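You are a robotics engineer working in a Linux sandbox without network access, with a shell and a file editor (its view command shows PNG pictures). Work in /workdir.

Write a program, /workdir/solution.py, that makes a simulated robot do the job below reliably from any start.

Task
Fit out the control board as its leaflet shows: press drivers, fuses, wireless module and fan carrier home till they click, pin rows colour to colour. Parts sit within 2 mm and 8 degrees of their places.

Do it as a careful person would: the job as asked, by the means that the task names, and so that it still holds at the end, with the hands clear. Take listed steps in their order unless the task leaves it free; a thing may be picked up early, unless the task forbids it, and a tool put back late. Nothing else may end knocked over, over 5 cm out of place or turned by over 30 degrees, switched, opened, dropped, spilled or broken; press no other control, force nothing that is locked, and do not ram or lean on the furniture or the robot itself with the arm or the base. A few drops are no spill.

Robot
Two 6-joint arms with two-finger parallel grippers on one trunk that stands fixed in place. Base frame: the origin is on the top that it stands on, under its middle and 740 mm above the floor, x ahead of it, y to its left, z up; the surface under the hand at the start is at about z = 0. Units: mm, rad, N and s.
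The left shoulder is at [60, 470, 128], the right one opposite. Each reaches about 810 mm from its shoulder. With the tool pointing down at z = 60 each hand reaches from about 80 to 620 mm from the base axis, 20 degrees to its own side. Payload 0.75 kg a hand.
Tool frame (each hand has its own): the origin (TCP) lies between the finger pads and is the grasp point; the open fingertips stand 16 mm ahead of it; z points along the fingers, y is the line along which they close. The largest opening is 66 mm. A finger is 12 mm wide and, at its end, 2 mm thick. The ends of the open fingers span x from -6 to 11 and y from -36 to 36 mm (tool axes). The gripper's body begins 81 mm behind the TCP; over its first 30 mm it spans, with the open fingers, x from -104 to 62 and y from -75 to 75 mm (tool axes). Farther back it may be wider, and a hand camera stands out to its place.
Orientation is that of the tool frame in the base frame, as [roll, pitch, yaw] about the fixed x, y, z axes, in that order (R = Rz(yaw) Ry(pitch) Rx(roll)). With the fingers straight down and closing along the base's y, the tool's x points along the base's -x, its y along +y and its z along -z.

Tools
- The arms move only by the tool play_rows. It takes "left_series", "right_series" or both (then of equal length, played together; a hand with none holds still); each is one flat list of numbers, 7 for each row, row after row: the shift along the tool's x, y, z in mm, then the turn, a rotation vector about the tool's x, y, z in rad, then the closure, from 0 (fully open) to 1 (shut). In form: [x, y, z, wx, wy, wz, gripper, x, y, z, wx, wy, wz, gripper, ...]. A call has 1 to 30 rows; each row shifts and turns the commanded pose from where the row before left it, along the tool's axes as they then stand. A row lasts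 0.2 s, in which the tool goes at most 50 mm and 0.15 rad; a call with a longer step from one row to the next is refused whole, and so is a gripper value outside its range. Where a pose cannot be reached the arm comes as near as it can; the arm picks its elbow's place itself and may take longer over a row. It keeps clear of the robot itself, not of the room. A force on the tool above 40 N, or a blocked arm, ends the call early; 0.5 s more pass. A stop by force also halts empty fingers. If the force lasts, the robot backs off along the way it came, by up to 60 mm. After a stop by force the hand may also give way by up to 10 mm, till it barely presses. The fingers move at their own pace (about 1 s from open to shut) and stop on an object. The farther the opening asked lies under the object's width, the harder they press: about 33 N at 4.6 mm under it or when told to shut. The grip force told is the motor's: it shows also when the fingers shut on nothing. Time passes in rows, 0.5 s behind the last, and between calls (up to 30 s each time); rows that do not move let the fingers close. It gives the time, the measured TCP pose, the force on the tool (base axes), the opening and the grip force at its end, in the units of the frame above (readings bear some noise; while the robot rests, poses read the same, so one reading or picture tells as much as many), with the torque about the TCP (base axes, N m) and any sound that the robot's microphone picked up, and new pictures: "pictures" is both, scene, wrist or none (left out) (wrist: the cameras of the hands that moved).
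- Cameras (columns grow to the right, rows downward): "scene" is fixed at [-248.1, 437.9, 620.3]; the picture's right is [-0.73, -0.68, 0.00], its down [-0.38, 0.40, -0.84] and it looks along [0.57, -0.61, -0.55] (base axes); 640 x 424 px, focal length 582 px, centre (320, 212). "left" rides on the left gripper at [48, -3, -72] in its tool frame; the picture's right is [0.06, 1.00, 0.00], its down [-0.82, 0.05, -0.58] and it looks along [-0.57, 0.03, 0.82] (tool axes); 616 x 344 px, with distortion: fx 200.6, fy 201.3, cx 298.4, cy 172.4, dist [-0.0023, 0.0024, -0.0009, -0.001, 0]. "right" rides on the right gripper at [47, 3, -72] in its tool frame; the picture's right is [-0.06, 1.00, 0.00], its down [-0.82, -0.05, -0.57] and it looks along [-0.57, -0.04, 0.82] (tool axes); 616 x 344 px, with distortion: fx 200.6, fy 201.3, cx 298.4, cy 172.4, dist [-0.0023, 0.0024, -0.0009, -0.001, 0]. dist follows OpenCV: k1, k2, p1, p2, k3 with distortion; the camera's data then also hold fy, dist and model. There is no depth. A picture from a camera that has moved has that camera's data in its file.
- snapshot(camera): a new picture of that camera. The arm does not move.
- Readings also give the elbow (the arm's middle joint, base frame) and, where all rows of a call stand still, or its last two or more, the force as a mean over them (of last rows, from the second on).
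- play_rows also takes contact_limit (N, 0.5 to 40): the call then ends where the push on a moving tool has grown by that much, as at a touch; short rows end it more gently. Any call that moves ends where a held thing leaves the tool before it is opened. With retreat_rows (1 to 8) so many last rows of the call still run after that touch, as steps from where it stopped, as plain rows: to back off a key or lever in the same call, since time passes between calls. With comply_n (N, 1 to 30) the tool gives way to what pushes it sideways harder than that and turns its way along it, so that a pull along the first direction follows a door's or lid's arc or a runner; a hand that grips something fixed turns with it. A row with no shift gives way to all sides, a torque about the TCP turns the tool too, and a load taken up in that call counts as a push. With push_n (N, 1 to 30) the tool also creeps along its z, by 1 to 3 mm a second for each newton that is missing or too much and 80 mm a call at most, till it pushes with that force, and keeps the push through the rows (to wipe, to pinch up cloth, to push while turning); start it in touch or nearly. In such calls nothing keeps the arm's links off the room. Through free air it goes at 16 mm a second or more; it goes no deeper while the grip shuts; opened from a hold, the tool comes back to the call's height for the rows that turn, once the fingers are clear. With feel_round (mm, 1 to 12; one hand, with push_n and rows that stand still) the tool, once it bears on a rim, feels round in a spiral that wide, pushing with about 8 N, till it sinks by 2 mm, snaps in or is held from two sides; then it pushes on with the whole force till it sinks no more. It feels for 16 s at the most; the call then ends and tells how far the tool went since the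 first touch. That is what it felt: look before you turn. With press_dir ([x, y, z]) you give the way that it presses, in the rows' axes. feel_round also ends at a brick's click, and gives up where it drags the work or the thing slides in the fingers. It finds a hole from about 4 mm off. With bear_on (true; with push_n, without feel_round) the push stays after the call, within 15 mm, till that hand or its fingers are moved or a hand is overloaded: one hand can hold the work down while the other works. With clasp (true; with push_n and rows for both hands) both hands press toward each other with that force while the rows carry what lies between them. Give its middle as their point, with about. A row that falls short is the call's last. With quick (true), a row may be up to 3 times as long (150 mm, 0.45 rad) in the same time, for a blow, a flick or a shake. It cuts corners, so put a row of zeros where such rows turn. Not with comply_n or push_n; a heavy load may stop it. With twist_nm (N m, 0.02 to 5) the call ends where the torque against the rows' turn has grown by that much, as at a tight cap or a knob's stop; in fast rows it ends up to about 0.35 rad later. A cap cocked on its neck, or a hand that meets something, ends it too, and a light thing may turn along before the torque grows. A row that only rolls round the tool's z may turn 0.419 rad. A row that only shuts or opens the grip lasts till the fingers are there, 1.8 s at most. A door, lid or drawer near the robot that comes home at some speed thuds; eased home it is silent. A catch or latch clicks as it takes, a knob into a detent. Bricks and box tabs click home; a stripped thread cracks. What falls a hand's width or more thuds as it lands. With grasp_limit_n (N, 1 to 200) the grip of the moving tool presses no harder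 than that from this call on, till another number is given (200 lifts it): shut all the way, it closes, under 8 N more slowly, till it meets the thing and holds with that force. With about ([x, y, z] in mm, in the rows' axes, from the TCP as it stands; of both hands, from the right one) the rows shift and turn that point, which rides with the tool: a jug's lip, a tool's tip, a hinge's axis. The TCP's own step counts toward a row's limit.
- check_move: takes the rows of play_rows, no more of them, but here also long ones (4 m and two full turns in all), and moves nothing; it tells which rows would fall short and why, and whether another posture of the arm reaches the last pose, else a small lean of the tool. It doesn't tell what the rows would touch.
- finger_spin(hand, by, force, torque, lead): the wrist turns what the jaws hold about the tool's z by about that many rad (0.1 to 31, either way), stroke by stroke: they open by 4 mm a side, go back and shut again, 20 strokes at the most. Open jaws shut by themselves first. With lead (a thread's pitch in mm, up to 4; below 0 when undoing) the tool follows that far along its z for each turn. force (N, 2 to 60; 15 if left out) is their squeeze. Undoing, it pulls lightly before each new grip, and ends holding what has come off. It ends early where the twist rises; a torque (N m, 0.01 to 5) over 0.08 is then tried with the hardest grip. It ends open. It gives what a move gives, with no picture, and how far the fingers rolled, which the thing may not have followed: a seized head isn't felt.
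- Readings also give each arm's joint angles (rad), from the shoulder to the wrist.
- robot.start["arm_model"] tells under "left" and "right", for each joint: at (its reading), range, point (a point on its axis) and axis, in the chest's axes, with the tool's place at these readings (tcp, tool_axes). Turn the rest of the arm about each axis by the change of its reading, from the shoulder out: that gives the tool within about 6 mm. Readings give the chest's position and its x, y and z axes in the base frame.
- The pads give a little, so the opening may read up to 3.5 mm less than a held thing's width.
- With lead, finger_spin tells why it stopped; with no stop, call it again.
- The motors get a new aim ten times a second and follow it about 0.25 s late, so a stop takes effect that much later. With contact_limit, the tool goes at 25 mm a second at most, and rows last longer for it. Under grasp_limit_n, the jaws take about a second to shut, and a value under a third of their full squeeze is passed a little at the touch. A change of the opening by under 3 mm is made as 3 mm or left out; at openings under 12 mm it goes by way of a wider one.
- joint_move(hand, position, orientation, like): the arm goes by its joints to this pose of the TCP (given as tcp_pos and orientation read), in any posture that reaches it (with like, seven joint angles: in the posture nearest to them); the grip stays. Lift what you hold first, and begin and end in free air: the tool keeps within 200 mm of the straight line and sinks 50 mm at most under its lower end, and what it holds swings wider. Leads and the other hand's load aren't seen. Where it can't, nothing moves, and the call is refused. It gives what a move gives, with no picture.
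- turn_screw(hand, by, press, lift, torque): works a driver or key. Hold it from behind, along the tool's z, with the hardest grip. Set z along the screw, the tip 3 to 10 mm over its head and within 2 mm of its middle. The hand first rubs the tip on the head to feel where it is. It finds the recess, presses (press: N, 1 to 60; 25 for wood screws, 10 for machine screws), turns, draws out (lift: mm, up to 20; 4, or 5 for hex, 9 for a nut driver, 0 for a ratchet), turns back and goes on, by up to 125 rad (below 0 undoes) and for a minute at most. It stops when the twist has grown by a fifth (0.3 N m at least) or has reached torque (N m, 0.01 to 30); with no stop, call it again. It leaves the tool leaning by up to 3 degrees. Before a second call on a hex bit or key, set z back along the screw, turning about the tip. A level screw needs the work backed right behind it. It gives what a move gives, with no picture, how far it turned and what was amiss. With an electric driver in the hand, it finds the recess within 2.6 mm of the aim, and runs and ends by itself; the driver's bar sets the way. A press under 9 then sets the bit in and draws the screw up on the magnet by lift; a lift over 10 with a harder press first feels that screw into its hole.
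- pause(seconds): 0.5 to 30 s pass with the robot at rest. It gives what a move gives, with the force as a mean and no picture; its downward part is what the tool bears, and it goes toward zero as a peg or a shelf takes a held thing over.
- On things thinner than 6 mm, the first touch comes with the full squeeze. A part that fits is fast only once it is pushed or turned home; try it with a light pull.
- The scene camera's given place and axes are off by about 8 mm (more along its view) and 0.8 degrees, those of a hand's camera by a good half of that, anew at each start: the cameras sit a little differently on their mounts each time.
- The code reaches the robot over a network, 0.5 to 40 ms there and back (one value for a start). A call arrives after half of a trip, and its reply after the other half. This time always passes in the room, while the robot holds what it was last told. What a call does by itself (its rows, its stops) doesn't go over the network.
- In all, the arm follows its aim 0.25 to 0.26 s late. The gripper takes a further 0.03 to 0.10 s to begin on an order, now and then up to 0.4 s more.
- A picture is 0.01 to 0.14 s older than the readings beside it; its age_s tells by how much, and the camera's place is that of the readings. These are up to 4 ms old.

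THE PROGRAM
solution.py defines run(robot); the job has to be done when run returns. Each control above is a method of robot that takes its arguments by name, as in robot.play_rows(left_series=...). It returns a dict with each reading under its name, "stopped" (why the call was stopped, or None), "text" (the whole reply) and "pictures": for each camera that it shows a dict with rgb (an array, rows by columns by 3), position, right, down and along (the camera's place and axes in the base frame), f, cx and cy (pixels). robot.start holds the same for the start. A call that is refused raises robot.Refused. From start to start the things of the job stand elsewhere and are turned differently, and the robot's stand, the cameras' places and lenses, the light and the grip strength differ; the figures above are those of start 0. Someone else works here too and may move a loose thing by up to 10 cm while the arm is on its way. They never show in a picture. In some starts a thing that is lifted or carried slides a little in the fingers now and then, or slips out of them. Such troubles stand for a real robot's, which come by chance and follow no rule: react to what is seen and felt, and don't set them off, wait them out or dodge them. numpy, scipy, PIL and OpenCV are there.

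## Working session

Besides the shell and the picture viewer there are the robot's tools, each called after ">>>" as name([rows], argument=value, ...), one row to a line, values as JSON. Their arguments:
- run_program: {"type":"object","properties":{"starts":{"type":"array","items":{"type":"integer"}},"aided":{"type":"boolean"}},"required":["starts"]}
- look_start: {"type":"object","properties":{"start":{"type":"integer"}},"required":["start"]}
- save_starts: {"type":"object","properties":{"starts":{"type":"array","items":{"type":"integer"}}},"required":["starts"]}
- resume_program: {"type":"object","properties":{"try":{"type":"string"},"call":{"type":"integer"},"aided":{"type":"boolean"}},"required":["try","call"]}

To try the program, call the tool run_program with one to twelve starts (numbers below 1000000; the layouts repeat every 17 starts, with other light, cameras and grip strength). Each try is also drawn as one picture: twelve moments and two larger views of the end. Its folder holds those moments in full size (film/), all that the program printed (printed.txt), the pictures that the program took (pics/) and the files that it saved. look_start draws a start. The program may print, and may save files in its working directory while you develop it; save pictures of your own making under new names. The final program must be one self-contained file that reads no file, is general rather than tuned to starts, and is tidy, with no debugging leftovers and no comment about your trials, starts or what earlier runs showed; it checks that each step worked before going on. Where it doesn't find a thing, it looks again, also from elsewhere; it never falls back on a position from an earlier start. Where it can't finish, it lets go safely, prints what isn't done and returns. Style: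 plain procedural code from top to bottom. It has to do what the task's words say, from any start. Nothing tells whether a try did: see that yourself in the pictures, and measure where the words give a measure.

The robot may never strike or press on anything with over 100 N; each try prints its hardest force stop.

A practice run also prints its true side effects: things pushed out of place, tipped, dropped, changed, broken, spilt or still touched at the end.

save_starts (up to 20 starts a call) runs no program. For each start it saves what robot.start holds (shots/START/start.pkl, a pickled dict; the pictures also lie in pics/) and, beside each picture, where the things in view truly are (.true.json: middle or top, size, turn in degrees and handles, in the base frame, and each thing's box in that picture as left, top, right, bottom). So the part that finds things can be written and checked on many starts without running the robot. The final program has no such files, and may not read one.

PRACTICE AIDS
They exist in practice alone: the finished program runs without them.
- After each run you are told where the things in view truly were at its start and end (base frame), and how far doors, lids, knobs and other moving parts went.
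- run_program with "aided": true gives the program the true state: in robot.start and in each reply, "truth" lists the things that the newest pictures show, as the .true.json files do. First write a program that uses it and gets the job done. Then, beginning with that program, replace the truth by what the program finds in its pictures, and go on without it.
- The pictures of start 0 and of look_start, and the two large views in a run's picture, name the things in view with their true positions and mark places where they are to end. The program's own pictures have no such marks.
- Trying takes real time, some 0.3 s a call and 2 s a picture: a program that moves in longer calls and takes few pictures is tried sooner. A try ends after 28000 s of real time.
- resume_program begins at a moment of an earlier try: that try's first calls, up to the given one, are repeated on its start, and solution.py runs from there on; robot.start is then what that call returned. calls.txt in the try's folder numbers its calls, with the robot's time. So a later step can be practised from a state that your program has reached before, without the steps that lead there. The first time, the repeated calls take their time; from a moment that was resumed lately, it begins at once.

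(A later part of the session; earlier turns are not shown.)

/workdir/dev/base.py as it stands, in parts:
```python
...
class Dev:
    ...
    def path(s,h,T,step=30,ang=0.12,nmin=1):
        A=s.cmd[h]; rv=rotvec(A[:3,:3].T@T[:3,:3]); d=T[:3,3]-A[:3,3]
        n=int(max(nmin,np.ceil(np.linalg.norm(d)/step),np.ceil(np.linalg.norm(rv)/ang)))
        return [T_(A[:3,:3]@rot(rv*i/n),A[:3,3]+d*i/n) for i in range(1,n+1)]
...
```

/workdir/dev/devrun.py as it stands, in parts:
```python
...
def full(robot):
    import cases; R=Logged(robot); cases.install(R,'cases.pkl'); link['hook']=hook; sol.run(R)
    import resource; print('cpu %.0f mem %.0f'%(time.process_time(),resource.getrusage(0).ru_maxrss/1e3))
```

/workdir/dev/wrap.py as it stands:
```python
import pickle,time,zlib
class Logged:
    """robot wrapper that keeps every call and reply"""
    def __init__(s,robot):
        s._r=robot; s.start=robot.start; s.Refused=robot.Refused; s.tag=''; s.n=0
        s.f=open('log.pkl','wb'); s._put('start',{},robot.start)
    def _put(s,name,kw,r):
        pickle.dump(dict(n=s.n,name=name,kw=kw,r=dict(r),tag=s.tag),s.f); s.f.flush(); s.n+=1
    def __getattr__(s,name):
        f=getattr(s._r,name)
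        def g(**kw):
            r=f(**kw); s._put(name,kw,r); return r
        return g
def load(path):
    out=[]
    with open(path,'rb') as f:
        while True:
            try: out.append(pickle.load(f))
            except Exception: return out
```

>>> run_program(starts=[0,3,7,14,16,6], aided=true)

```text
start 0: the program ran to its end; ended at 612 s after 285 calls; force stops 0; side effects: none; picture: runs/019_start0/film.png
truly, at the start (base frame, mm): blue motor driver middle [349.0, 172.0, 7.0], turned 131.0 degrees; blue motor driver middle [338.0, 102.0, 12.0], turned 83.0 degrees; blue motor driver middle [422.0, 72.0, 7.0], turned 20.0 degrees; gold motor driver middle [379.0, -125.0, 7.0], turned 155.0 degrees; red fuse middle [151.0, 50.0, 3.0], turned 58.0 degrees; yellow fuse middle [380.0, 122.0, 3.0], turned -27.0 degrees; wireless module middle [369.0, -2.0, 7.0], turned -88.0 degrees; fan carrier middle [307.0, -359.0, 24.0], turned 28.0 degrees; spare gear middle [281.0, 234.0, 25.0], turned -90.0 degrees; board leaflet middle [568.0, -166.0, 133.0], turned -87.0 degrees; cover nut middle [281.0, 379.0, 97.0], turned -90.0 degrees; extruder cover middle [281.0, 424.0, 85.0], turned -90.0 degrees; stripped gear middle [281.0, 413.0, 68.0], turned -84.0 degrees; extruder leaflet middle [585.0, 424.0, 133.0], turned -90.0 degrees
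truly, at the end (base frame, mm): red fuse middle [254.0, -124.0, 23.0], turned 90.0 degrees; yellow fuse middle [254.0, -161.0, 23.0], turned 90.0 degrees; wireless module middle [255.0, -222.0, 21.0], turned -90.0 degrees; fan carrier middle [299.0, -177.0, 32.0], turned 90.0 degrees; spare gear middle [281.0, 234.0, 25.0], turned -90.0 degrees; extruder leaflet middle [585.0, 424.0, 133.0], turned -90.0 degrees; board leaflet middle [568.0, -166.0, 133.0], turned -87.0 degrees
lipped -1 gap 4.0
   board [ 0.37  0.41 -0.35  0.06  0.04 -0.1 ]
   load right [-0.2 -0.  -1. ] [-0.1  0.1 -0.5] own 49 flipped -1 gap 4.0
   board [ 0.2   0.27 -0.31  0.07  0.04 -0.07]
   over [ 0.08 -0.6   7.52 -0.2  -0.19  0.17]
   HEARD ['heard: snap']
   STOPPED right stopped in row 5 (right hand): it sank and bears again, or is held from two sides; the commanded pose is now the measured one 4.0 [-0.5 -0.3  3.7]
   push 20 [': [-0.2, -2.3, -6.5]'] [-0.5 -0.3  3.7] 4.0
   now [ 0.04  0.67  0.02 -1.26  0.23  0.29]
== wireless module 0 call 239 cpu 59
   grip right seat 1 0.0 5 [-0. -0. -1.] [375.  -5.  24.]
   relocate wireless module [ 0.3  1.8 -0.1  0.1  0.   0.1] 0.39
   grip right seat 1 0.0 5 [-0. -0. -1.] [375.  -3.  24.]
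   relocate wireless module [-0.6  0.5 -0.2  0.  -0.1 -0.3] 0.4
   at [-0.07  0.78  0.35  0.01  0.   -0.  ] [-10.5 -16.4  -2.8]
   gap right 19.2 20.2 32.9 [-4.8 -7.7  0.5]
   load right [-0.1 -0.1 -0.8] [0.1 0.  0. ] own 773 flipped -289 gap 19.2
   load right [ 0.  -0.   0.1] [ 0.3  0.6 -0.8] own 913 flipped -309 gap 19.2
   board [-0.05  0.28 -0.5   0.05  0.03 -0.07]
   load right [ 0.  -0.1  0.1] [ 0.5  0.7 -1. ] own 827 flipped -261 gap 19.2
   board [-0.2   0.29 -0.59  0.06  0.04 -0.07]
   over [-0.29 -0.17  6.67  0.03  0.14  0.06]
   HEARD ['heard: snap']
   STOPPED right stopped in row 5 (right hand): it sank and bears again, or is held from two sides; the commanded pose is now the measured one 19.2 [-1.8 -0.5  2.9]
   push 20 ['h: [0.1, -0.1, -5.6]'] [-1.8 -0.5  2.9] 19.2
   now [ 0.35  0.18 -1.11  0.23 -0.44 -0.34]
== fan carrier 0 call 264 cpu 63
   grip right seat 0 0.0 5 [ 0.01 -0.02 -1.  ] [ 310. -358.   54.]
   relocate fan carrier [ 0.5  0.5  0.5  0.1 -1.2  0.1] 0.75
   grip right seat 0 0.0 5 [-0.   -0.01 -1.  ] [ 310. -359.   55.]
   relocate fan carrier [ 0.1  0.  -0.2 -0.  -0.2  0. ] 0.75
   at [-1.47  0.46  0.01 -0.    0.   -0.  ] [0.2 1.5 3.9]
   gap right 39.0 39.8 33.1 [-2.4 -0.7  2.7]
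   load right [-0.3 -0.   0.2] [-0.2 -0.2  0. ] own 16132 flipped +232 gap 39.0
   load right [ 0.  -0.1 -0. ] [0.1 0.  0. ] own 16130 flipped +483 gap 39.0
   over [ 0.11 -0.7   8.28  0.75 -0.46 -0.03]
   HEARD ['heard: snap']
   STOPPED right stopped in row 5 (right hand): it sank and bears again, or is held from two sides; the commanded pose is now the measured one 39.0 [-2.4 -2.3 -1.3]
   push 20 ['h: [0.0, -1.2, -8.7]'] [-2.4 -2.3 -1.3] 39.0
   now [-0.48  1.25 -0.23  1.39 -0.22  0.16]
all parts are home
cpu 68 mem 328

start 3: the program ran to its end; ended at 765 s after 335 calls; force stops 0; side effects: none; picture: runs/019_start3/film.png
truly, at the start (base frame, mm): blue motor driver middle [413.0, 16.0, 7.0], turned 66.0 degrees; blue motor driver middle [152.0, 54.0, 7.0], turned -49.0 degrees; blue motor driver middle [411.0, 101.0, 7.0], turned 135.0 degrees; gold motor driver middle [137.0, -88.0, 7.0], turned 76.0 degrees; red fuse middle [206.0, 170.0, 3.0], turned 74.0 degrees; yellow fuse middle [311.0, -69.0, 9.0], turned 42.0 degrees; wireless module middle [336.0, 10.0, 11.0], turned 126.0 degrees; fan carrier middle [387.0, -164.0, 24.0], turned -73.0 degrees; spare gear middle [281.0, 234.0, 25.0], turned -90.0 degrees; board leaflet middle [570.0, -143.0, 133.0], turned -88.0 degrees; stripped gear middle [281.0, 413.0, 68.0], turned -84.0 degrees; extruder leaflet middle [585.0, 424.0, 133.0], turned -90.0 degrees
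truly, at the end (base frame, mm): red fuse middle [254.0, -124.0, 23.0], turned 90.0 degrees; yellow fuse middle [254.0, -160.0, 24.0], turned 90.0 degrees; wireless module middle [255.0, -222.0, 21.0], turned -90.0 degrees; fan carrier middle [299.0, -176.0, 32.0], turned 90.0 degrees; extruder leaflet middle [585.0, 424.0, 133.0], turned -90.0 degrees; board leaflet middle [570.0, -143.0, 133.0], turned -88.0 degrees
  0.3 -1.5 -0.5  0.2] 0.34
   at [-0.39  0.02  0.35  0.    0.    0.  ] [-9.9 15.5 -1.5]
   gap left 12.5 13.6 29.7 [-4.8  9.2  2.3]
   set down left [175.   0.   6.] [ 0.16  0.28 -0.95]
   relocate wireless module [-0.8  1.5  0.   0.   0.  -0.9] 0.5
   grip right seat 1 0.0 5 [ 0.  0. -1.] [178.   3.  24.]
   relocate wireless module [ 1.7  1.   0.2 -0.   0.1  0.2] 0.45
   grip right seat 1 0.0 5 [ 0.  0. -1.] [178.   1.  24.]
   relocate wireless module [-0.2  0.3  0.1 -0.   0.1 -0.3] 0.41
   at [ 0.13  0.39 -0.19 -0.    0.01 -0.  ] [ -3.6 -13.6  -0.2]
   gap right 19.2 20.2 29.0 [ -4.  -12.2   0. ]
   load right [-0.  -0.1  0.3] [-0.3  0.7  0.2] own 995 flipped -295 gap 19.2
   load right [-0.3  0.1 -0.1] [ 0.  -0.4  0.3] own 1042 flipped -374 gap 19.2
   board [ 0.23  0.08 -0.13  0.01  0.08 -0.18]
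   load right [-0.3  0.1 -0.2] [ 0.1 -0.4  0.2] own 861 flipped -365 gap 19.2
   board [ 0.02  0.06 -0.2   0.03  0.09 -0.22]
   over [ 0.63  1.29  6.61  0.59 -0.51 -0.07]
   HEARD ['heard: snap']
   STOPPED right stopped in row 5 (right hand): it sank and bears again, or is held from two sides; the commanded pose is now the measured one 19.2 [3.4 4.  7.1]
   push 20 ['h: [-0.8, 0.2, -5.9]'] [3.4 4.  7.1] 19.2
   now [ 0.45 -0.18 -1.97 -0.65 -0.82 -0.04]
== fan carrier 0 call 311 cpu 85
   grip right seat 0 0.0 5 [-0.03  0.01 -1.  ] [ 327. -408.   56.]
   relocate fan carrier [-0.2 -0.8 -0.6 -0.5 -0.4  0.3] 0.76
   grip right seat 0 0.1 5 [-0.02  0.   -1.  ] [ 327. -408.   56.]
   relocate fan carrier [ 0.1 -0.4 -0.2 -0.1 -0.1  0. ] 0.75
   at [ 0.1  -0.84  0.75  0.01  0.    0.  ] [-5.9 -3.5 -2.7]
   gap right 39.0 39.8 29.0 [-8.3 -1.2  0. ]
   load right [ 0.3 -0.3  4.2] [ 0.1 -2.9  0.4] own 14073 flipped +252 gap 39.0
   load right [0.4 0.2 1.4] [ 0.1  2.7 -0.2] own 14688 flipped +196 gap 39.0
   over [ 0.07  0.38  8.63  0.4  -0.16 -0.12]
   STOPPED right stopped in row 5 (right hand): it sank and bears again, or is held from two sides; the commanded pose is now the measured one 39.0 [2.4 2.5 1.9]
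   push 20 ['ch: [0.5, 1.3, -8.6]'] [2.4 2.5 1.9] 39.0
   now [-0.96 -1.29 -0.01  0.01  0.34 -0.17]
   HEARD ['heard: snap']
   push 25 [] [ -7.  -12.1  30.6] 39.0
   STOPPED right stopped in row 1 (right hand): the force on the tool changed by as much as was asked; the commanded pose now lies on the row's line, as far along as the tool got 39.0 [-4.8 -5.8 -7.4]
   eased [-4.8 -5.8 -7.4]
   now [-1.14 -2.71 -5.45 -0.83  0.9  -0.01]
all parts are home
cpu 90 mem 309

start 7: the program ran to its end; ended at 627 s after 296 calls; force stops 0; side effects: none; picture: runs/019_start7/film.png
truly, at the start (base frame, mm): blue motor driver middle [556.0, 102.0, 7.0], turned -119.0 degrees; blue motor driver middle [338.0, 7.0, 7.0], turned 152.0 degrees; blue motor driver middle [242.0, -64.0, 7.0], turned 18.0 degrees; gold motor driver middle [456.0, 108.0, 7.0], turned -19.0 degrees; red fuse middle [226.0, -15.0, 3.0], turned 170.0 degrees; yellow fuse middle [209.0, 185.0, 3.0], turned -82.0 degrees; wireless module middle [461.0, -135.0, 7.0], turned -12.0 degrees; fan carrier middle [171.0, -46.0, 24.0], turned 86.0 degrees; spare gear middle [331.0, 284.0, 25.0], turned -90.0 degrees; board leaflet middle [614.0, -158.0, 133.0], turned -87.0 degrees; cover nut middle [331.0, 429.0, 97.0], turned -90.0 degrees; stripped gear middle [331.0, 463.0, 68.0], turned -84.0 degrees; extruder cover middle [331.0, 474.0, 85.0], turned -90.0 degrees
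truly, at the end (base frame, mm): red fuse middle [304.0, -74.0, 23.0], turned 90.0 degrees; yellow fuse middle [304.0, -110.0, 23.0], turned 90.0 degrees; wireless module middle [305.0, -172.0, 21.0], turned -90.0 degrees; fan carrier middle [349.0, -126.0, 32.0], turned 90.0 degrees; cover nut middle [331.0, 429.0, 97.0], turned -90.0 degrees; extruder cover middle [331.0, 474.0, 85.0], turned -90.0 degrees; spare gear middle [331.0, 284.0, 25.0], turned -90.0 degrees; stripped gear middle [331.0, 463.0, 68.0], turned -84.0 degrees; cover nut middle [331.0, 519.0, 97.0], turned -90.0 degrees
17 flipped -6 gap 4.1
   board [ 0.05  0.07  0.01  0.03 -0.03  0.05]
   load right [-0.3 -0.3 -0.1] [ 0.4  0.5 -0.9] own 7 flipped -0 gap 4.1
   board [ 0.17  0.03  0.16  0.02 -0.04  0.08]
   over [ 0.07 -0.11  7.34  0.02  0.   -0.08]
   HEARD ['heard: snap']
   STOPPED right stopped in row 5 (right hand): it sank and bears again, or is held from two sides; the commanded pose is now the measured one 4.1 [-1.6 -1.7  2.4]
   push 20 ['h: [0.0, -0.2, -5.6]'] [-1.6 -1.7  2.4] 4.1
   now [-0.07  0.87 -1.3   0.49 -0.25 -0.3 ]
== wireless module 0 call 252 cpu 63
   grip right seat 1 0.0 5 [ 0. -0. -1.] [ 459. -141.   24.]
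   relocate wireless module [-0.2  0.5 -0.5  0.1  0.2 -1.5] 0.38
   grip right seat 1 0.1 5 [ 0. -0. -1.] [ 458. -141.   24.]
   relocate wireless module [ 0.1 -0.  -0.  -0.   0.  -0.1] 0.38
   at [ 0.51 -1.08  0.49  0.   -0.    0.  ] [-6.1 -4.5  0.9]
   gap right 19.2 20.2 28.2 [-8.5 -7.   0.3]
   load right [-0.5 -0.1  0.4] [-0.1 -0.2  0. ] own 827 flipped -251 gap 19.2
   load right [ 0.1 -0.   0.1] [-0.   0.3  0.2] own 604 flipped -244 gap 19.2
   board [ 0.21  0.11  0.21 -0.   -0.01  0.05]
   load right [ 0.1 -0.   0.1] [0.  0.2 0.1] own 511 flipped -214 gap 19.2
   board [-0.01 -0.16 -0.3   0.02 -0.02  0.1 ]
   over [-0.41  1.48  6.76  0.35  0.12 -0.04]
   HEARD ['heard: snap']
   STOPPED right stopped in row 5 (right hand): it sank and bears again, or is held from two sides; the commanded pose is now the measured one 19.2 [-0.2  1.   2.1]
   push 20 ['h: [-0.7, 0.0, -5.7]'] [-0.2  1.   2.1] 19.2
   now [-0.07  0.31 -1.23  0.36 -0.05 -0.03]
== fan carrier 0 call 275 cpu 67
   grip right seat 0 0.0 5 [-0.   -0.01 -1.  ] [170. -42.  55.]
   relocate fan carrier [ 0.5 -1.6  1.6  0.2  0.1  0.3] 0.69
   grip right seat 0 0.0 5 [-0. -0. -1.] [170. -44.  56.]
   relocate fan carrier [-0.1 -0.1 -0.3  0.1  0.  -0. ] 0.69
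   at [ 0.41 -0.8   0.57 -0.    0.    0.  ] [-2.7 -9.8 -1.2]
   gap right 39.2 39.8 27.7 [-1.5 -5.8 -0.8]
   load right [-0.  -0.1  4.1] [-0.3  0.2  0.1] own 13193 flipped +77 gap 39.2
   load right [-0.2 -0.   0.5] [-0.  -0.1 -0. ] own 13041 flipped +133 gap 39.2
   over [-1.1  -1.26  8.41 -0.09  0.58  0.07]
   HEARD ['heard: snap']
   STOPPED right stopped in row 5 (right hand): it sank and bears again, or is held from two sides; the commanded pose is now the measured one 39.2 [-3.  -2.7 -1.8]
   push 20 ['ch: [0.7, 1.0, -9.2]'] [-3.  -2.7 -1.8] 39.2
   now [ 0.4   0.55 -0.7   0.87 -0.1   0.02]
all parts are home
cpu 71 mem 328

start 14: the program ran to its end; ended at 659 s after 301 calls; force stops 0; side effects: none; picture: runs/019_start14/film.png
truly, at the start (base frame, mm): blue motor driver middle [266.0, -71.0, 11.0], turned 80.0 degrees; blue motor driver middle [404.0, -138.0, 7.0], turned 44.0 degrees; blue motor driver middle [372.0, -233.0, 7.0], turned 102.0 degrees; gold motor driver middle [286.0, -35.0, 17.0], turned -39.0 degrees; red fuse middle [149.0, -277.0, 3.0], turned -147.0 degrees; yellow fuse middle [379.0, 21.0, 3.0], turned -108.0 degrees; wireless module middle [117.0, -219.0, 7.0], turned 51.0 degrees; fan carrier middle [333.0, -482.0, 24.0], turned -91.0 degrees; extruder leaflet middle [585.0, 374.0, 133.0], turned -90.0 degrees; board leaflet middle [557.0, -237.0, 133.0], turned -84.0 degrees; spare gear middle [281.0, 184.0, 25.0], turned -90.0 degrees
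truly, at the end (base frame, mm): red fuse middle [254.0, -174.0, 23.0], turned 90.0 degrees; yellow fuse middle [254.0, -210.0, 23.0], turned 90.0 degrees; wireless module middle [256.0, -272.0, 21.0], turned -90.0 degrees; fan carrier middle [299.0, -226.0, 32.0], turned 90.0 degrees; spare gear middle [281.0, 184.0, 25.0], turned -90.0 degrees; board leaflet middle [557.0, -237.0, 133.0], turned -84.0 degrees; extruder leaflet middle [585.0, 374.0, 133.0], turned -90.0 degrees
d bears again, or is held from two sides; the commanded pose is now the measured one 4.0 [-1.   0.2  5.9]
   push 20 ['h: [0.0, -0.7, -6.5]'] [-1.   0.2  5.9] 4.0
   now [ 0.1   0.43  0.14 -0.91  0.48  0.07]
== wireless module 0 call 256 cpu 61
   grip right seat 1 0.0 5 [ 0.  0. -1.] [ 111. -217.   23.]
   relocate wireless module [ 0.1 -1.1  0.3  0.   0.1  1.6] 0.32
   grip right seat 1 0.1 5 [ 0. -0. -1.] [ 112. -216.   24.]
   relocate wireless module [ 0.1  0.3 -0.1  0.  -0.1 -0.3] 0.36
   at [-0.42 -0.57  0.09  0.01  0.    0.  ] [-0.2 -9.2 -0.7]
   gap right 19.2 20.2 32.7 [-3.1 -8.2  0.6]
   load right [0.5 0.1 0.6] [ 0.1  0.1 -0.3] own 882 flipped -282 gap 19.2
   load right [-0.1 -0.   0.2] [ 0.3  1.  -0.7] own 837 flipped -314 gap 19.2
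   board [ 0.02  0.16 -0.28 -0.01 -0.02  0.07]
   load right [-0.   0.4  0.2] [-0.5  1.   0. ] own 715 flipped -297 gap 19.2
   board [-0.03  0.18 -0.27  0.01 -0.02  0.03]
   over [ 0.49  0.22  7.2   0.04 -0.24  0.42]
   HEARD ['heard: snap']
   STOPPED right stopped in row 5 (right hand): it sank and bears again, or is held from two sides; the commanded pose is now the measured one 19.2 [ 0.1 -1.7  5.2]
   push 20 ['ch: [0.4, 0.3, -7.3]'] [ 0.1 -1.7  5.2] 19.2
   now [ 0.49  0.24 -1.27 -0.47  0.17  0.4 ]
== fan carrier 0 call 278 cpu 64
   grip right seat 0 0.0 5 [-0.01  0.02 -1.  ] [ 326. -487.   58.]
   relocate fan carrier [ 0.4 -1.3 -0.7 -0.6  0.4  0.4] 0.68
   grip right seat 0 0.1 5 [-0.02  0.   -1.  ] [ 326. -488.   57.]
   relocate fan carrier [ 0.3 -0.2 -0.4 -0.1 -0.5 -0.1] 0.68
   at [-0.81  1.12 -0.27  0.    0.   -0.  ] [-3.1 -0.3  1.2]
   gap right 39.0 39.8 33.2 [-2.2 -0.5  2.2]
   load right [ 0.3  0.3 -0.2] [-0.9 -0.2 -0.2] own 14957 flipped +649 gap 39.0
   load right [ 0.1 -0.  -0.1] [0.  0.1 0. ] own 14737 flipped +649 gap 39.0
   over [-1.27 -0.19  8.42  0.82 -0.15  0.52]
   STOPPED right stopped in row 5 (right hand): it sank and bears again, or is held from two sides; the commanded pose is now the measured one 39.0 [-2.  -1.   0.4]
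   push 20 ['h: [-2.7, 0.6, -5.6]'] [-2.  -1.   0.4] 39.0
   now [ 0.41 -0.18  2.88  1.01  0.96  0.1 ]
   HEARD ['heard: snap']
   push 25 [] [-6.5 -8.3 27.8] 39.0
   STOPPED right stopped in row 1 (right hand): the force on the tool changed by as much as was asked; the commanded pose now lies on the row's line, as far along as the tool got 39.0 [-4.2 -7.7 -6.1]
   eased [-4.2 -7.7 -6.1]
   now [-0.61  0.17 -0.83  0.47  1.39 -0.32]
all parts are home
cpu 70 mem 328

start 16: the program ran to its end; ended at 630 s after 295 calls; force stops 0; side effects: none; picture: runs/019_start16/film.png
truly, at the start (base frame, mm): blue motor driver middle [38.0, 129.0, 7.0], turned 55.0 degrees; blue motor driver middle [395.0, 241.0, 7.0], turned 172.0 degrees; blue motor driver middle [197.0, 53.0, 7.0], turned -159.0 degrees; gold motor driver middle [449.0, 182.0, 7.0], turned 177.0 degrees; red fuse middle [359.0, -32.0, 3.0], turned 31.0 degrees; yellow fuse middle [368.0, 74.0, 3.0], turned -116.0 degrees; wireless module middle [379.0, -116.0, 7.0], turned -30.0 degrees; fan carrier middle [292.0, -217.0, 24.0], turned -19.0 degrees; board leaflet middle [534.0, -212.0, 133.0], turned -90.0 degrees; spare gear middle [281.0, 234.0, 25.0], turned -90.0 degrees; stripped gear middle [281.0, 413.0, 68.0], turned -84.0 degrees; extruder cover middle [281.0, 424.0, 85.0], turned -90.0 degrees; cover nut middle [281.0, 468.0, 97.0], turned -90.0 degrees; extruder leaflet middle [585.0, 424.0, 133.0], turned -90.0 degrees
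truly, at the end (base frame, mm): red fuse middle [254.0, -124.0, 23.0], turned 90.0 degrees; yellow fuse middle [254.0, -160.0, 23.0], turned 90.0 degrees; wireless module middle [255.0, -222.0, 21.0], turned -90.0 degrees; fan carrier middle [299.0, -176.0, 32.0], turned 90.0 degrees; cover nut middle [281.0, 378.0, 97.0], turned -90.0 degrees; extruder cover middle [281.0, 424.0, 85.0], turned -90.0 degrees; stripped gear middle [281.0, 413.0, 68.0], turned -84.0 degrees; cover nut middle [281.0, 468.0, 97.0], turned -90.0 degrees; spare gear middle [281.0, 234.0, 25.0], turned -90.0 degrees; board leaflet middle [534.0, -212.0, 133.0], turned -90.0 degrees; extruder leaflet middle [585.0, 424.0, 133.0], turned -90.0 degrees
ule 0 call 238 cpu 59
   grip right seat 1 0.0 5 [ 0.  0. -1.] [ 380. -112.   24.]
   relocate wireless module [-0.2 -0.4 -0.1 -0.1 -0.1  0.6] 0.44
   grip right seat 1 0.0 5 [ 0.  0. -1.] [ 380. -112.   24.]
   relocate wireless module [-0.2 -0.  -0.  -0.   0.   0.2] 0.41
   at [-0.67 -0.54 -1.42 -0.    0.   -0.01] [-8.  -9.9  0.8]
   gap right 19.4 20.2 33.2 [-4.6 -4.4  2.8]
   load right [-0.1  0.2 -0.3] [-0.3  0.7  0.6] own 1014 flipped -364 gap 19.2
   load right [ 0.8  0.1 -0.7] [ 0.2  2.9 -0.2] own 1057 flipped -405 gap 19.2
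   board [ 0.07 -0.29 -0.42  0.01 -0.03  0.01]
   load right [ 0.6 -0.3 -0.8] [ 0.7  2.3 -0.7] own 994 flipped -334 gap 19.2
   board [ 0.02 -0.3  -0.09  0.03 -0.02 -0.02]
   over [ 0.88  0.47  7.83  0.48 -0.13 -0.07]
   HEARD ['heard: snap']
   STOPPED right stopped in row 5 (right hand): it sank and bears again, or is held from two sides; the commanded pose is now the measured one 19.2 [ 0.2 -0.3  3.9]
   push 20 [': [-0.8, -0.2, -6.5]'] [ 0.2 -0.3  3.9] 19.2
   now [ 0.1   0.21 -1.42  1.33 -0.77 -0.2 ]
== fan carrier 0 call 263 cpu 63
   grip right seat 0 0.0 5 [ 0. -0. -1.] [ 328. -407.   56.]
   relocate fan carrier [-0.  -0.2 -0.   0.2  0.3  0. ] 0.71
   grip right seat 0 0.0 5 [-0.   -0.01 -1.  ] [ 329. -407.   56.]
   relocate fan carrier [ 0.1  0.   0.  -0.1 -0.3 -0.1] 0.7
   at [-0.25  0.65 -0.02  0.    0.01  0.  ] [-7.8 -1.3 -0.3]
   gap right 39.0 39.8 33.2 [-5.2 -0.8  1. ]
   load right [ 0.1  0.  -0.1] [-0.3 -0.2 -0.2] own 15210 flipped +592 gap 39.0
   load right [ 0.1  0.  -0.1] [-0.   0.1  0. ] own 14696 flipped +649 gap 39.0
   over [-1.05 -0.68  8.33  0.53 -0.23  0.37]
   push 20 ['h: [1.0, -7.6, -0.8]'] [7.8 1.6 9.8] 39.0
   STOPPED right stopped in row 1 (right hand): the force on the tool changed by as much as was asked; the commanded pose now lies on the row's line, as far along as the tool got 39.0 [-2.  -2.4 -1.4]
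   eased [-2.  -2.4 -1.4]
   now [-2.26  6.84  7.69  0.66  0.45 -0.26]
   load right [-0.4 -0.  -0.7] [-0.  -0.7  0.1] own 15935 flipped +275 gap 39.0
   load right [-0. -0. -0.] [ 0.  -0.1  0. ] own 15775 flipped -127 gap 39.0
   over [ 0.1  -0.54 10.51  0.01  0.02  0.59]
   HEARD ['heard: snap']
   STOPPED right stopped in row 5 (right hand): it sank and bears again, or is held from two sides; the commanded pose is now the measured one 39.0 [-1.8 -2.4 -0.9]
   push 20 ['h: [0.2, -0.4, -8.1]'] [-1.8 -2.4 -0.9] 39.0
   now [-0.21 -0.25  0.09 -0.49  0.09  0.27]
all parts are home
cpu 73 mem 328

start 6: the program ran to its end; ended at 575 s after 264 calls; force stops 0; side effects: none; picture: runs/019_start6/film.png
truly, at the start (base frame, mm): blue motor driver middle [251.0, 3.0, 7.0], turned -107.0 degrees; blue motor driver middle [195.0, -98.0, 7.0], turned 139.0 degrees; blue motor driver middle [449.0, 103.0, 7.0], turned -29.0 degrees; gold motor driver middle [425.0, -14.0, 7.0], turned -63.0 degrees; red fuse middle [277.0, 92.0, 4.0], turned -104.0 degrees; yellow fuse middle [471.0, 56.0, 3.0], turned 70.0 degrees; wireless module middle [432.0, -144.0, 7.0], turned -171.0 degrees; fan carrier middle [270.0, -272.0, 24.0], turned -27.0 degrees; spare gear middle [331.0, 284.0, 25.0], turned -90.0 degrees; board leaflet middle [620.0, -166.0, 133.0], turned -92.0 degrees; stripped gear middle [331.0, 463.0, 68.0], turned -84.0 degrees; extruder cover middle [331.0, 474.0, 85.0], turned -90.0 degrees; cover nut middle [331.0, 518.0, 97.0], turned -90.0 degrees
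truly, at the end (base frame, mm): blue motor driver middle [349.0, -75.0, 25.0], turned -90.0 degrees; red fuse middle [304.0, -74.0, 23.0], turned 90.0 degrees; yellow fuse middle [304.0, -110.0, 23.0], turned 90.0 degrees; wireless module middle [305.0, -173.0, 21.0], turned -90.0 degrees; fan carrier middle [349.0, -126.0, 32.0], turned 90.0 degrees; cover nut middle [331.0, 428.0, 97.0], turned -90.0 degrees; extruder cover middle [331.0, 474.0, 85.0], turned -90.0 degrees; spare gear middle [331.0, 284.0, 25.0], turned -90.0 degrees; stripped gear middle [331.0, 463.0, 68.0], turned -84.0 degrees; cover nut middle [331.0, 518.0, 97.0], turned -90.0 degrees
 4.2
   board [ 0.15  0.11 -0.05  0.01  0.02 -0.05]
   load right [-0.3 -0.1 -0.1] [ 0.7  1.3 -1.5] own 13 flipped +8 gap 4.2
   board [-0.03  0.04 -0.2   0.04  0.03 -0.07]
   over [ 0.07 -0.37  6.18  0.06  0.03 -0.38]
   HEARD ['heard: snap']
   STOPPED right stopped in row 5 (right hand): it sank and bears again, or is held from two sides; the commanded pose is now the measured one 4.2 [-1.2 -2.2  1.2]
   push 20 ['h: [0.0, -0.3, -5.7]'] [-1.2 -2.2  1.2] 4.2
   now [-0.07 -0.39 -0.54 -0.36  0.34 -0.24]
== wireless module 0 call 224 cpu 61
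   grip right seat 1 0.0 5 [ 0.  0. -1.] [ 428. -147.   24.]
   relocate wireless module [-0.6  0.9 -0.4 -0.  -0.   0. ] 0.42
   grip right seat 1 0.0 5 [ 0.  0. -1.] [ 429. -146.   23.]
   relocate wireless module [ 0.1  0.1 -0.   0.  -0.  -0.1] 0.42
   at [ 0.05  0.18 -0.35  0.01 -0.    0.  ] [-10.1  -7.7  -0.8]
   gap right 19.4 20.2 33.2 [-7.7 -6.4 -0.6]
   load right [-0.1  0.3  0.1] [ 0.  -0.1  0.2] own 978 flipped -349 gap 19.4
   load right [ 0.1 -0.  -0.1] [-0.1  1.2 -0.1] own 957 flipped -310 gap 19.4
   board [ 0.01  0.3  -0.25  0.04  0.03 -0.07]
   load right [ 0.2 -0.  -0.1] [-0.1  1.4 -0.2] own 903 flipped -303 gap 19.4
   board [ 0.13  0.31 -0.02  0.06  0.05 -0.13]
   over [ 0.06  0.29  7.76  0.37 -0.31 -0.09]
   HEARD ['heard: snap']
   STOPPED right stopped in row 5 (right hand): it sank and bears again, or is held from two sides; the commanded pose is now the measured one 19.4 [-0.3 -0.2  3.3]
   push 20 ['h: [0.2, -0.1, -6.1]'] [-0.3 -0.2  3.3] 19.4
   now [ 0.76  0.04 -1.17  1.2  -1.    0.11]
== fan carrier 0 call 245 cpu 65
   grip right seat 0 0.0 5 [-0.01 -0.   -1.  ] [ 271. -275.   56.]
   relocate fan carrier [ 0.2 -0.   0.6 -0.  -0.4  0. ] 0.78
   grip right seat 0 0.0 5 [-0.01  0.   -1.  ] [ 271. -275.   57.]
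   relocate fan carrier [ 0.2  0.1 -0.4 -0.1  0.3  0.1] 0.76
   at [ 0.28  0.31 -0.07  0.    0.    0.  ] [0.2 1.8 3.8]
   gap right 39.1 39.8 32.9 [-1.2  1.6  5.7]
   load right [ 0.   0.3 -0.2] [-0.3 -0.2 -0.1] own 15904 flipped -261 gap 39.1
   load right [ 0.2  0.  -0.2] [-0.1  0.2  0.1] own 15773 flipped +172 gap 39.1
   over [ 0.2  -0.16  8.79  0.17 -0.02 -0.04]
   HEARD ['heard: snap']
   STOPPED right stopped in row 5 (right hand): it sank and bears again, or is held from two sides; the commanded pose is now the measured one 39.1 [-2.5 -1.8 -1.7]
   push 20 ['ch: [0.3, 0.0, -9.0]'] [-2.5 -1.8 -1.7] 39.1
   now [-0.54  0.45 -0.45  0.78  0.18  0.13]
all parts are home
cpu 70 mem 328
```

```bash
cd /workdir; cp -r src src_019; cat > dev/check.py <<'P'
from common import *
import glob,re
for d in sorted(glob.glob(f'/workdir/runs/{sys.argv[1]}_start*'),key=lambda p:int(p.split('start')[-1])):
    L=load(d+'/log.pkl'); seat={}
    for e in L:
        for x in e['r'].get('truth') or []:
            if 'centre' in x and 'driver' in x['name'] and 24<x['centre'][2]<29 and x['centre'][1]<-20 and x.get('tilt',0)<30 and e['tag'] in('wireless module','fan carrier'):
                seat[round(x['centre'][1]/6)]=(x['name'][0],int(x['centre'][1]),int(x['centre'][2]),int(x['yaw']),x.get('tilt'))
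    txt=open(d+'/printed.txt').read().split('\n')
    ev=[l for l in txt if l and not l.startswith((' ','==','cpu'))]
    cnt=lambda w:sum(w in l for l in txt)
    print(d.split('/')[-1],len(L),sorted(set(seat.values()),key=lambda s:-s[1]),'over',cnt(' over '),'p25',cnt('push 25'),'setdown',cnt('set down'),'thud',cnt('thud'),ev,[l.split()[1:] for l in txt if 'nuts' in l])
P
cd dev; python check.py 019
```

```text
019_start0 286 [('b', -125, 25, -90, 0), ('b', -159, 25, -90, 0), ('b', -193, 26, -90, 0), ('g', -227, 25, -90, 0)] over 8 p25 1 setdown 1 thud 0 ['all parts are home'] [['[296.', '422.', '-0.]', '[405.99', '0.42]']]
019_start3 336 [('b', -125, 26, -89, 1), ('b', -159, 25, -90, 0), ('b', -193, 25, -89, 0), ('g', -227, 25, -90, 0)] over 8 p25 1 setdown 3 thud 0 ['20 A fuse: no way to grip the 20 A fuse', '20 A fuse: no way to grip the 20 A fuse', 'all parts are home'] [['[271.', '425.', '0.]', '[480.34', '0.46]']]
019_start6 265 [('b', -75, 25, -90, 0), ('b', -110, 25, -90, 0), ('b', -144, 25, -90, 0), ('g', -177, 25, -90, 0)] over 8 p25 0 setdown 0 thud 0 ['all parts are home'] [['[306.', '447.', '-0.]', '[30.33', '-0.08]']]
019_start7 297 [('b', -75, 26, -91, 0), ('b', -109, 25, -90, 0), ('b', -143, 26, -92, 0), ('g', -177, 26, -91, 0)] over 8 p25 0 setdown 2 thud 0 ['all parts are home'] [['[312.', '447.', '-0.]', '[44.92', '-0.06]']]
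019_start14 302 [('b', -175, 26, -91, 0), ('b', -209, 26, -90, 0), ('b', -243, 26, -91, 1), ('g', -277, 25, -90, 0)] over 8 p25 1 setdown 3 thud 0 ['all parts are home'] [['[280.', '374.', '0.]', '[460.41', '0.48]']]
019_start16 296 [('b', -125, 26, -90, 1), ('b', -159, 26, -90, 1), ('b', -194, 25, -90, 0), ('g', -228, 25, -90, 0)] over 9 p25 0 setdown 1 thud 0 ['all parts are home'] [['[284.', '425.', '0.]', '[236.56', '0.39]']]
```

View /workdir/runs/019_start3/film.png

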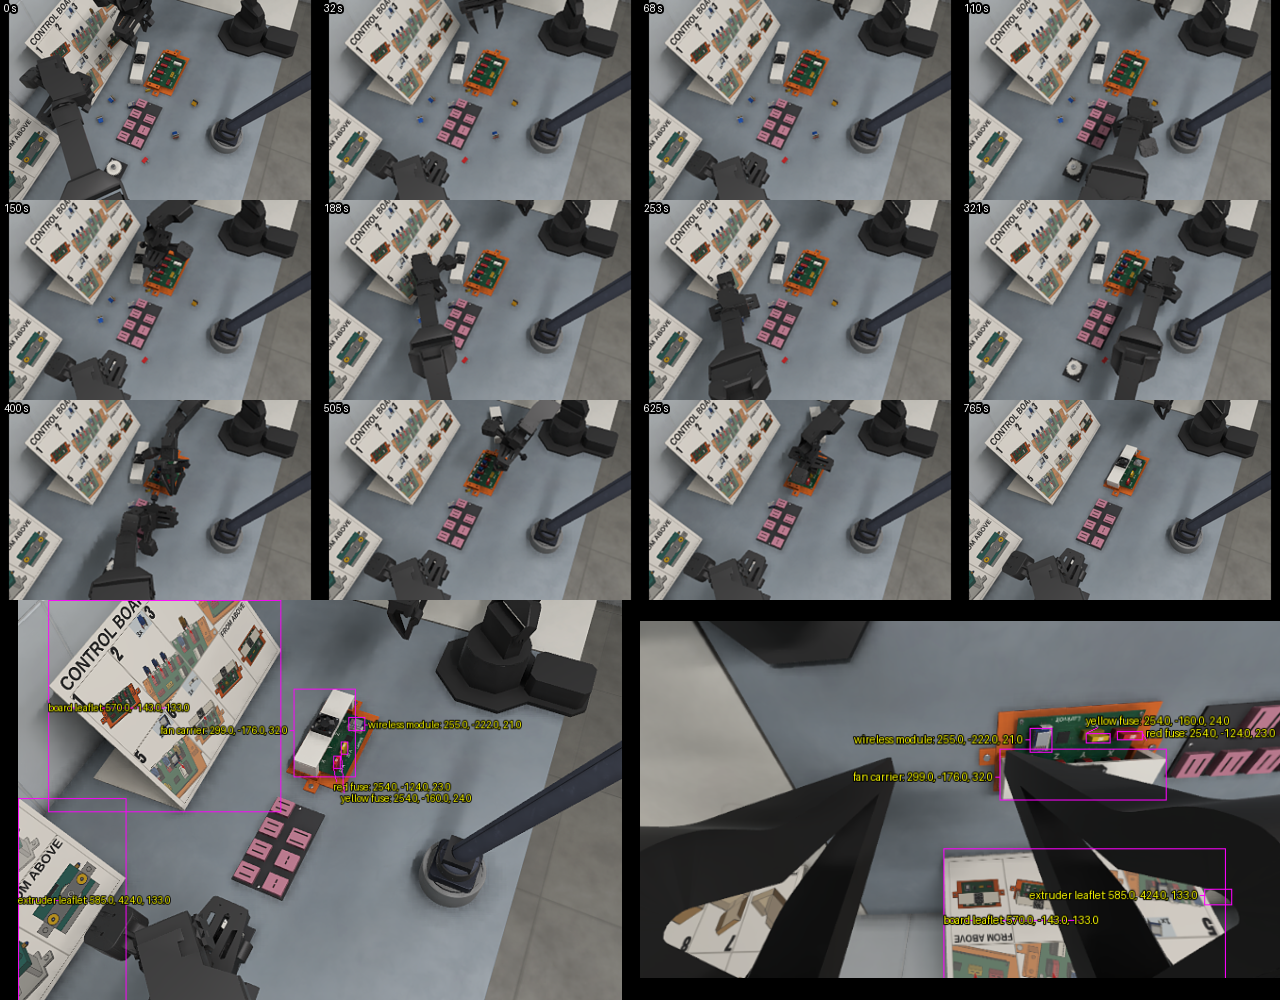

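```bash
cd /workdir; python - <<'P'
s=open('/workdir/dev/devrun.py').read()
s=s.replace("    import cases;","    so=sys.stdout; sys.stdout=open('dev.txt','w',buffering=1)\n    import cases;")
s=s.replace("resource.getrusage(0).ru_maxrss/1e3))","resource.getrusage(0).ru_maxrss/1e3)); sys.stdout=so")
open('/workdir/dev/devrun.py','w').write(s)
s=open('/workdir/dev/check.py').read()
s=s.replace("open(d+'/printed.txt')","open(d+('/dev.txt' if os.path.exists(d+'/dev.txt') else '/printed.txt'))").replace(",[l.split()[1:] for l in txt if 'nuts' in l])",",[l.split()[-1] for l in txt if 'nuts' in l])")
open('/workdir/dev/check.py','w').write(s)
P
tail -4 dev/devrun.py
```

```text
def full(robot):
    so=sys.stdout; sys.stdout=open('dev.txt','w',buffering=1)
    import cases; R=Logged(robot); cases.install(R,'cases.pkl'); link['hook']=hook; sol.run(R)
    import resource; print('cpu %.0f mem %.0f'%(time.process_time(),resource.getrusage(0).ru_maxrss/1e3)); sys.stdout=so
```

>>> run_program(starts=[1,2,4,5,8,9], aided=true)

```text
start 1: the program ran to its end; ended at 671 s after 314 calls; force stops 0; side effects: none; picture: runs/020_start1/film.png
truly, at the start (base frame, mm): blue motor driver middle [153.0, 74.0, 7.0], turned -175.0 degrees; blue motor driver middle [376.0, -240.0, 7.0], turned -145.0 degrees; blue motor driver middle [175.0, -58.0, 7.0], turned -100.0 degrees; gold motor driver middle [369.0, -97.0, 7.0], turned 141.0 degrees; red fuse middle [388.0, 113.0, 3.0], turned 90.0 degrees; yellow fuse middle [431.0, 187.0, 3.0], turned 172.0 degrees; wireless module middle [201.0, 28.0, 7.0], turned 84.0 degrees; fan carrier middle [143.0, -232.0, 24.0], turned -48.0 degrees; spare gear middle [281.0, 234.0, 25.0], turned -90.0 degrees;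 board leaflet middle [547.0, -138.0, 133.0], turned -99.0 degrees; cover nut middle [281.0, 379.0, 97.0], turned -90.0 degrees; stripped gear middle [281.0, 413.0, 68.0], turned -84.0 degrees; extruder cover middle [281.0, 424.0, 85.0], turned -90.0 degrees; cover nut middle [281.0, 469.0, 97.0], turned -90.0 degrees; extruder leaflet middle [585.0, 424.0, 133.0], turned -90.0 degrees
truly, at the end (base frame, mm): red fuse middle [254.0, -124.0, 23.0], turned 90.0 degrees; yellow fuse middle [254.0, -160.0, 23.0], turned 90.0 degrees; wireless module middle [255.0, -222.0, 21.0], turned -90.0 degrees; fan carrier middle [299.0, -176.0, 32.0], turned 90.0 degrees; cover nut middle [281.0, 379.0, 97.0], turned -90.0 degrees; extruder cover middle [281.0, 424.0, 85.0], turned -90.0 degrees; stripped gear middle [281.0, 413.0, 68.0], turned -84.0 degrees; spare gear middle [281.0, 234.0, 25.0], turned -90.0 degrees; extruder leaflet middle [585.0, 424.0, 133.0], turned -90.0 degrees; board leaflet middle [547.0, -138.0, 133.0], turned -99.0 degrees

start 2: the program ran to its end; ended at 838 s after 366 calls; force stops 0; side effects: none; picture: runs/020_start2/film.png
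truly, at the start (base frame, mm): blue motor driver middle [190.0, 152.0, 7.0], turned 27.0 degrees; blue motor driver middle [252.0, -21.0, 7.0], turned 129.0 degrees; blue motor driver middle [438.0, 159.0, 7.0], turned -90.0 degrees; gold motor driver middle [438.0, -160.0, 7.0], turned 92.0 degrees; red fuse middle [465.0, -89.0, 3.0], turned -102.0 degrees; yellow fuse middle [200.0, -75.0, 3.0], turned -41.0 degrees; wireless module middle [430.0, 102.0, 7.0], turned 124.0 degrees; fan carrier middle [386.0, -299.0, 24.0], turned -124.0 degrees; spare gear middle [331.0, 284.0, 25.0], turned -90.0 degrees; board leaflet middle [615.0, -104.0, 133.0], turned -94.0 degrees; cover nut middle [331.0, 429.0, 97.0], turned -90.0 degrees; extruder cover middle [331.0, 474.0, 85.0], turned -90.0 degrees; stripped gear middle [331.0, 463.0, 68.0], turned -84.0 degrees; cover nut middle [331.0, 519.0, 97.0], turned -90.0 degrees
truly, at the end (base frame, mm): red fuse middle [304.0, -74.0, 23.0], turned 90.0 degrees; yellow fuse middle [304.0, -110.0, 23.0], turned 90.0 degrees; wireless module middle [305.0, -172.0, 21.0], turned -89.0 degrees; fan carrier middle [349.0, -126.0, 32.0], turned -90.0 degrees; extruder cover middle [331.0, 474.0, 85.0], turned -90.0 degrees; spare gear middle [331.0, 284.0, 25.0], turned -90.0 degrees; cover nut middle [331.0, 519.0, 97.0], turned -90.0 degrees

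start 4: the program ran to its end; ended at 982 s after 410 calls; force stops 0; side effects: none; picture: runs/020_start4/film.png
truly, at the start (base frame, mm): blue motor driver middle [224.0, 124.0, 7.0], turned -169.0 degrees; blue motor driver middle [211.0, -82.0, 7.0], turned -87.0 degrees; blue motor driver middle [301.0, -241.0, 10.0], turned -63.0 degrees; gold motor driver middle [420.0, -204.0, 7.0], turned 97.0 degrees; red fuse middle [391.0, -65.0, 4.0], turned 91.0 degrees; yellow fuse middle [383.0, -8.0, 3.0], turned -173.0 degrees; wireless module middle [431.0, 216.0, 7.0], turned -149.0 degrees; fan carrier middle [158.0, -245.0, 24.0], turned 113.0 degrees; spare gear middle [331.0, 284.0, 25.0], turned -90.0 degrees; board leaflet middle [601.0, -43.0, 133.0], turned -93.0 degrees; cover nut middle [331.0, 428.0, 97.0], turned -90.0 degrees; stripped gear middle [331.0, 463.0, 68.0], turned -84.0 degrees; extruder cover middle [331.0, 474.0, 85.0], turned -90.0 degrees; cover nut middle [331.0, 518.0, 97.0], turned -90.0 degrees
truly, at the end (base frame, mm): red fuse middle [304.0, -74.0, 23.0], turned -90.0 degrees; yellow fuse middle [304.0, -110.0, 23.0], turned -90.0 degrees; wireless module middle [305.0, -172.0, 21.0], turned -89.0 degrees; fan carrier middle [349.0, -126.0, 32.0], turned -90.0 degrees; extruder cover middle [331.0, 474.0, 85.0], turned -90.0 degrees; stripped gear middle [331.0, 463.0, 68.0], turned -84.0 degrees; cover nut middle [331.0, 518.0, 97.0], turned -90.0 degrees

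start 5: the program ran to its end; ended at 830 s after 300 calls; force stops 0; side effects: none; picture: runs/020_start5/film.png
truly, at the start (base frame, mm): blue motor driver middle [350.0, -179.0, 7.0], turned -157.0 degrees; blue motor driver middle [173.0, 37.0, 7.0], turned -46.0 degrees; blue motor driver middle [234.0, -213.0, 11.0], turned 134.0 degrees; gold motor driver middle [350.0, -24.0, 7.0], turned 121.0 degrees; red fuse middle [397.0, -123.0, 3.0], turned -89.0 degrees; yellow fuse middle [154.0, -166.0, 3.0], turned 91.0 degrees; wireless module middle [392.0, 210.0, 7.0], turned -77.0 degrees; fan carrier middle [290.0, -353.0, 24.0], turned 30.0 degrees; board leaflet middle [546.0, -166.0, 133.0], turned -84.0 degrees; spare gear middle [281.0, 284.0, 25.0], turned -90.0 degrees
truly, at the end (base frame, mm): blue motor driver middle [299.0, -110.0, 25.0], turned -90.0 degrees; blue motor driver middle [299.0, -75.0, 26.0], turned -90.0 degrees; blue motor driver middle [299.0, -143.0, 26.0], turned -90.0 degrees; gold motor driver middle [299.0, -178.0, 25.0], turned -90.0 degrees; red fuse middle [421.0, -65.0, 3.0], turned 131.0 degrees; yellow fuse middle [154.0, -166.0, 3.0], turned 91.0 degrees; fan carrier middle [290.0, -353.0, 24.0], turned 30.0 degrees; board leaflet middle [546.0, -166.0, 133.0], turned -84.0 degrees; extruder leaflet middle [585.0, 474.0, 133.0], turned -90.0 degrees

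start 8: the program ran to its end; ended at 776 s after 359 calls; force stops 0; side effects: none; picture: runs/020_start8/film.png
truly, at the start (base frame, mm): blue motor driver middle [312.0, 40.0, 11.0], turned -56.0 degrees; blue motor driver middle [175.0, 244.0, 7.0], turned 86.0 degrees; blue motor driver middle [310.0, -17.0, 8.0], turned -179.0 degrees; gold motor driver middle [425.0, 66.0, 7.0], turned -135.0 degrees; red fuse middle [164.0, -58.0, 3.0], turned -139.0 degrees; yellow fuse middle [396.0, -92.0, 5.0], turned 2.0 degrees; wireless module middle [202.0, -102.0, 7.0], turned -11.0 degrees; fan carrier middle [388.0, -323.0, 24.0], turned -167.0 degrees; spare gear middle [331.0, 284.0, 25.0], turned -90.0 degrees; board leaflet middle [635.0, -106.0, 133.0], turned -90.0 degrees; cover nut middle [331.0, 429.0, 97.0], turned -90.0 degrees; stripped gear middle [331.0, 463.0, 68.0], turned -84.0 degrees; extruder cover middle [331.0, 474.0, 85.0], turned -90.0 degrees
truly, at the end (base frame, mm): blue motor driver middle [349.0, -75.0, 25.0], turned -90.0 degrees; red fuse middle [304.0, -74.0, 23.0], turned 90.0 degrees; yellow fuse middle [304.0, -110.0, 23.0], turned 90.0 degrees; wireless module middle [305.0, -172.0, 21.0], turned -90.0 degrees; fan carrier middle [349.0, -126.0, 32.0], turned -90.0 degrees; cover nut middle [331.0, 429.0, 97.0], turned -90.0 degrees; extruder cover middle [331.0, 474.0, 85.0], turned -90.0 degrees; spare gear middle [331.0, 284.0, 25.0], turned -90.0 degrees; cover nut middle [331.0, 519.0, 97.0], turned -90.0 degrees

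start 9: the program ran to its end; ended at 691 s after 306 calls; force stops 2, the hardest at 58 N; side effects: none; picture: runs/020_start9/film.png
truly, at the start (base frame, mm): blue motor driver middle [421.0, 214.0, 7.0], turned 64.0 degrees; blue motor driver middle [191.0, -95.0, 7.0], turned 8.0 degrees; blue motor driver middle [162.0, 20.0, 7.0], turned 158.0 degrees; gold motor driver middle [293.0, 17.0, 10.0], turned -127.0 degrees; red fuse middle [116.0, 74.0, 3.0], turned 73.0 degrees; yellow fuse middle [217.0, 25.0, 3.0], turned -131.0 degrees; wireless module middle [474.0, 88.0, 7.0], turned 94.0 degrees; fan carrier middle [221.0, -325.0, 24.0], turned -36.0 degrees; board leaflet middle [544.0, -203.0, 133.0], turned -97.0 degrees; spare gear middle [331.0, 284.0, 25.0], turned -90.0 degrees; cover nut middle [331.0, 428.0, 97.0], turned -90.0 degrees; extruder cover middle [331.0, 474.0, 85.0], turned -90.0 degrees; stripped gear middle [331.0, 463.0, 68.0], turned -84.0 degrees; cover nut middle [331.0, 518.0, 97.0], turned -90.0 degrees
truly, at the end (base frame, mm): red fuse middle [304.0, -74.0, 23.0], turned 90.0 degrees; wireless module middle [305.0, -173.0, 21.0], turned -90.0 degrees; fan carrier middle [349.0, -126.0, 32.0], turned 90.0 degrees; cover nut middle [331.0, 428.0, 97.0], turned -90.0 degrees; extruder cover middle [331.0, 474.0, 85.0], turned -90.0 degrees; spare gear middle [331.0, 284.0, 25.0], turned -90.0 degrees; stripped gear middle [331.0, 463.0, 68.0], turned -84.0 degrees; cover nut middle [331.0, 518.0, 97.0], turned -90.0 degrees; board leaflet middle [544.0, -203.0, 133.0], turned -97.0 degrees
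```

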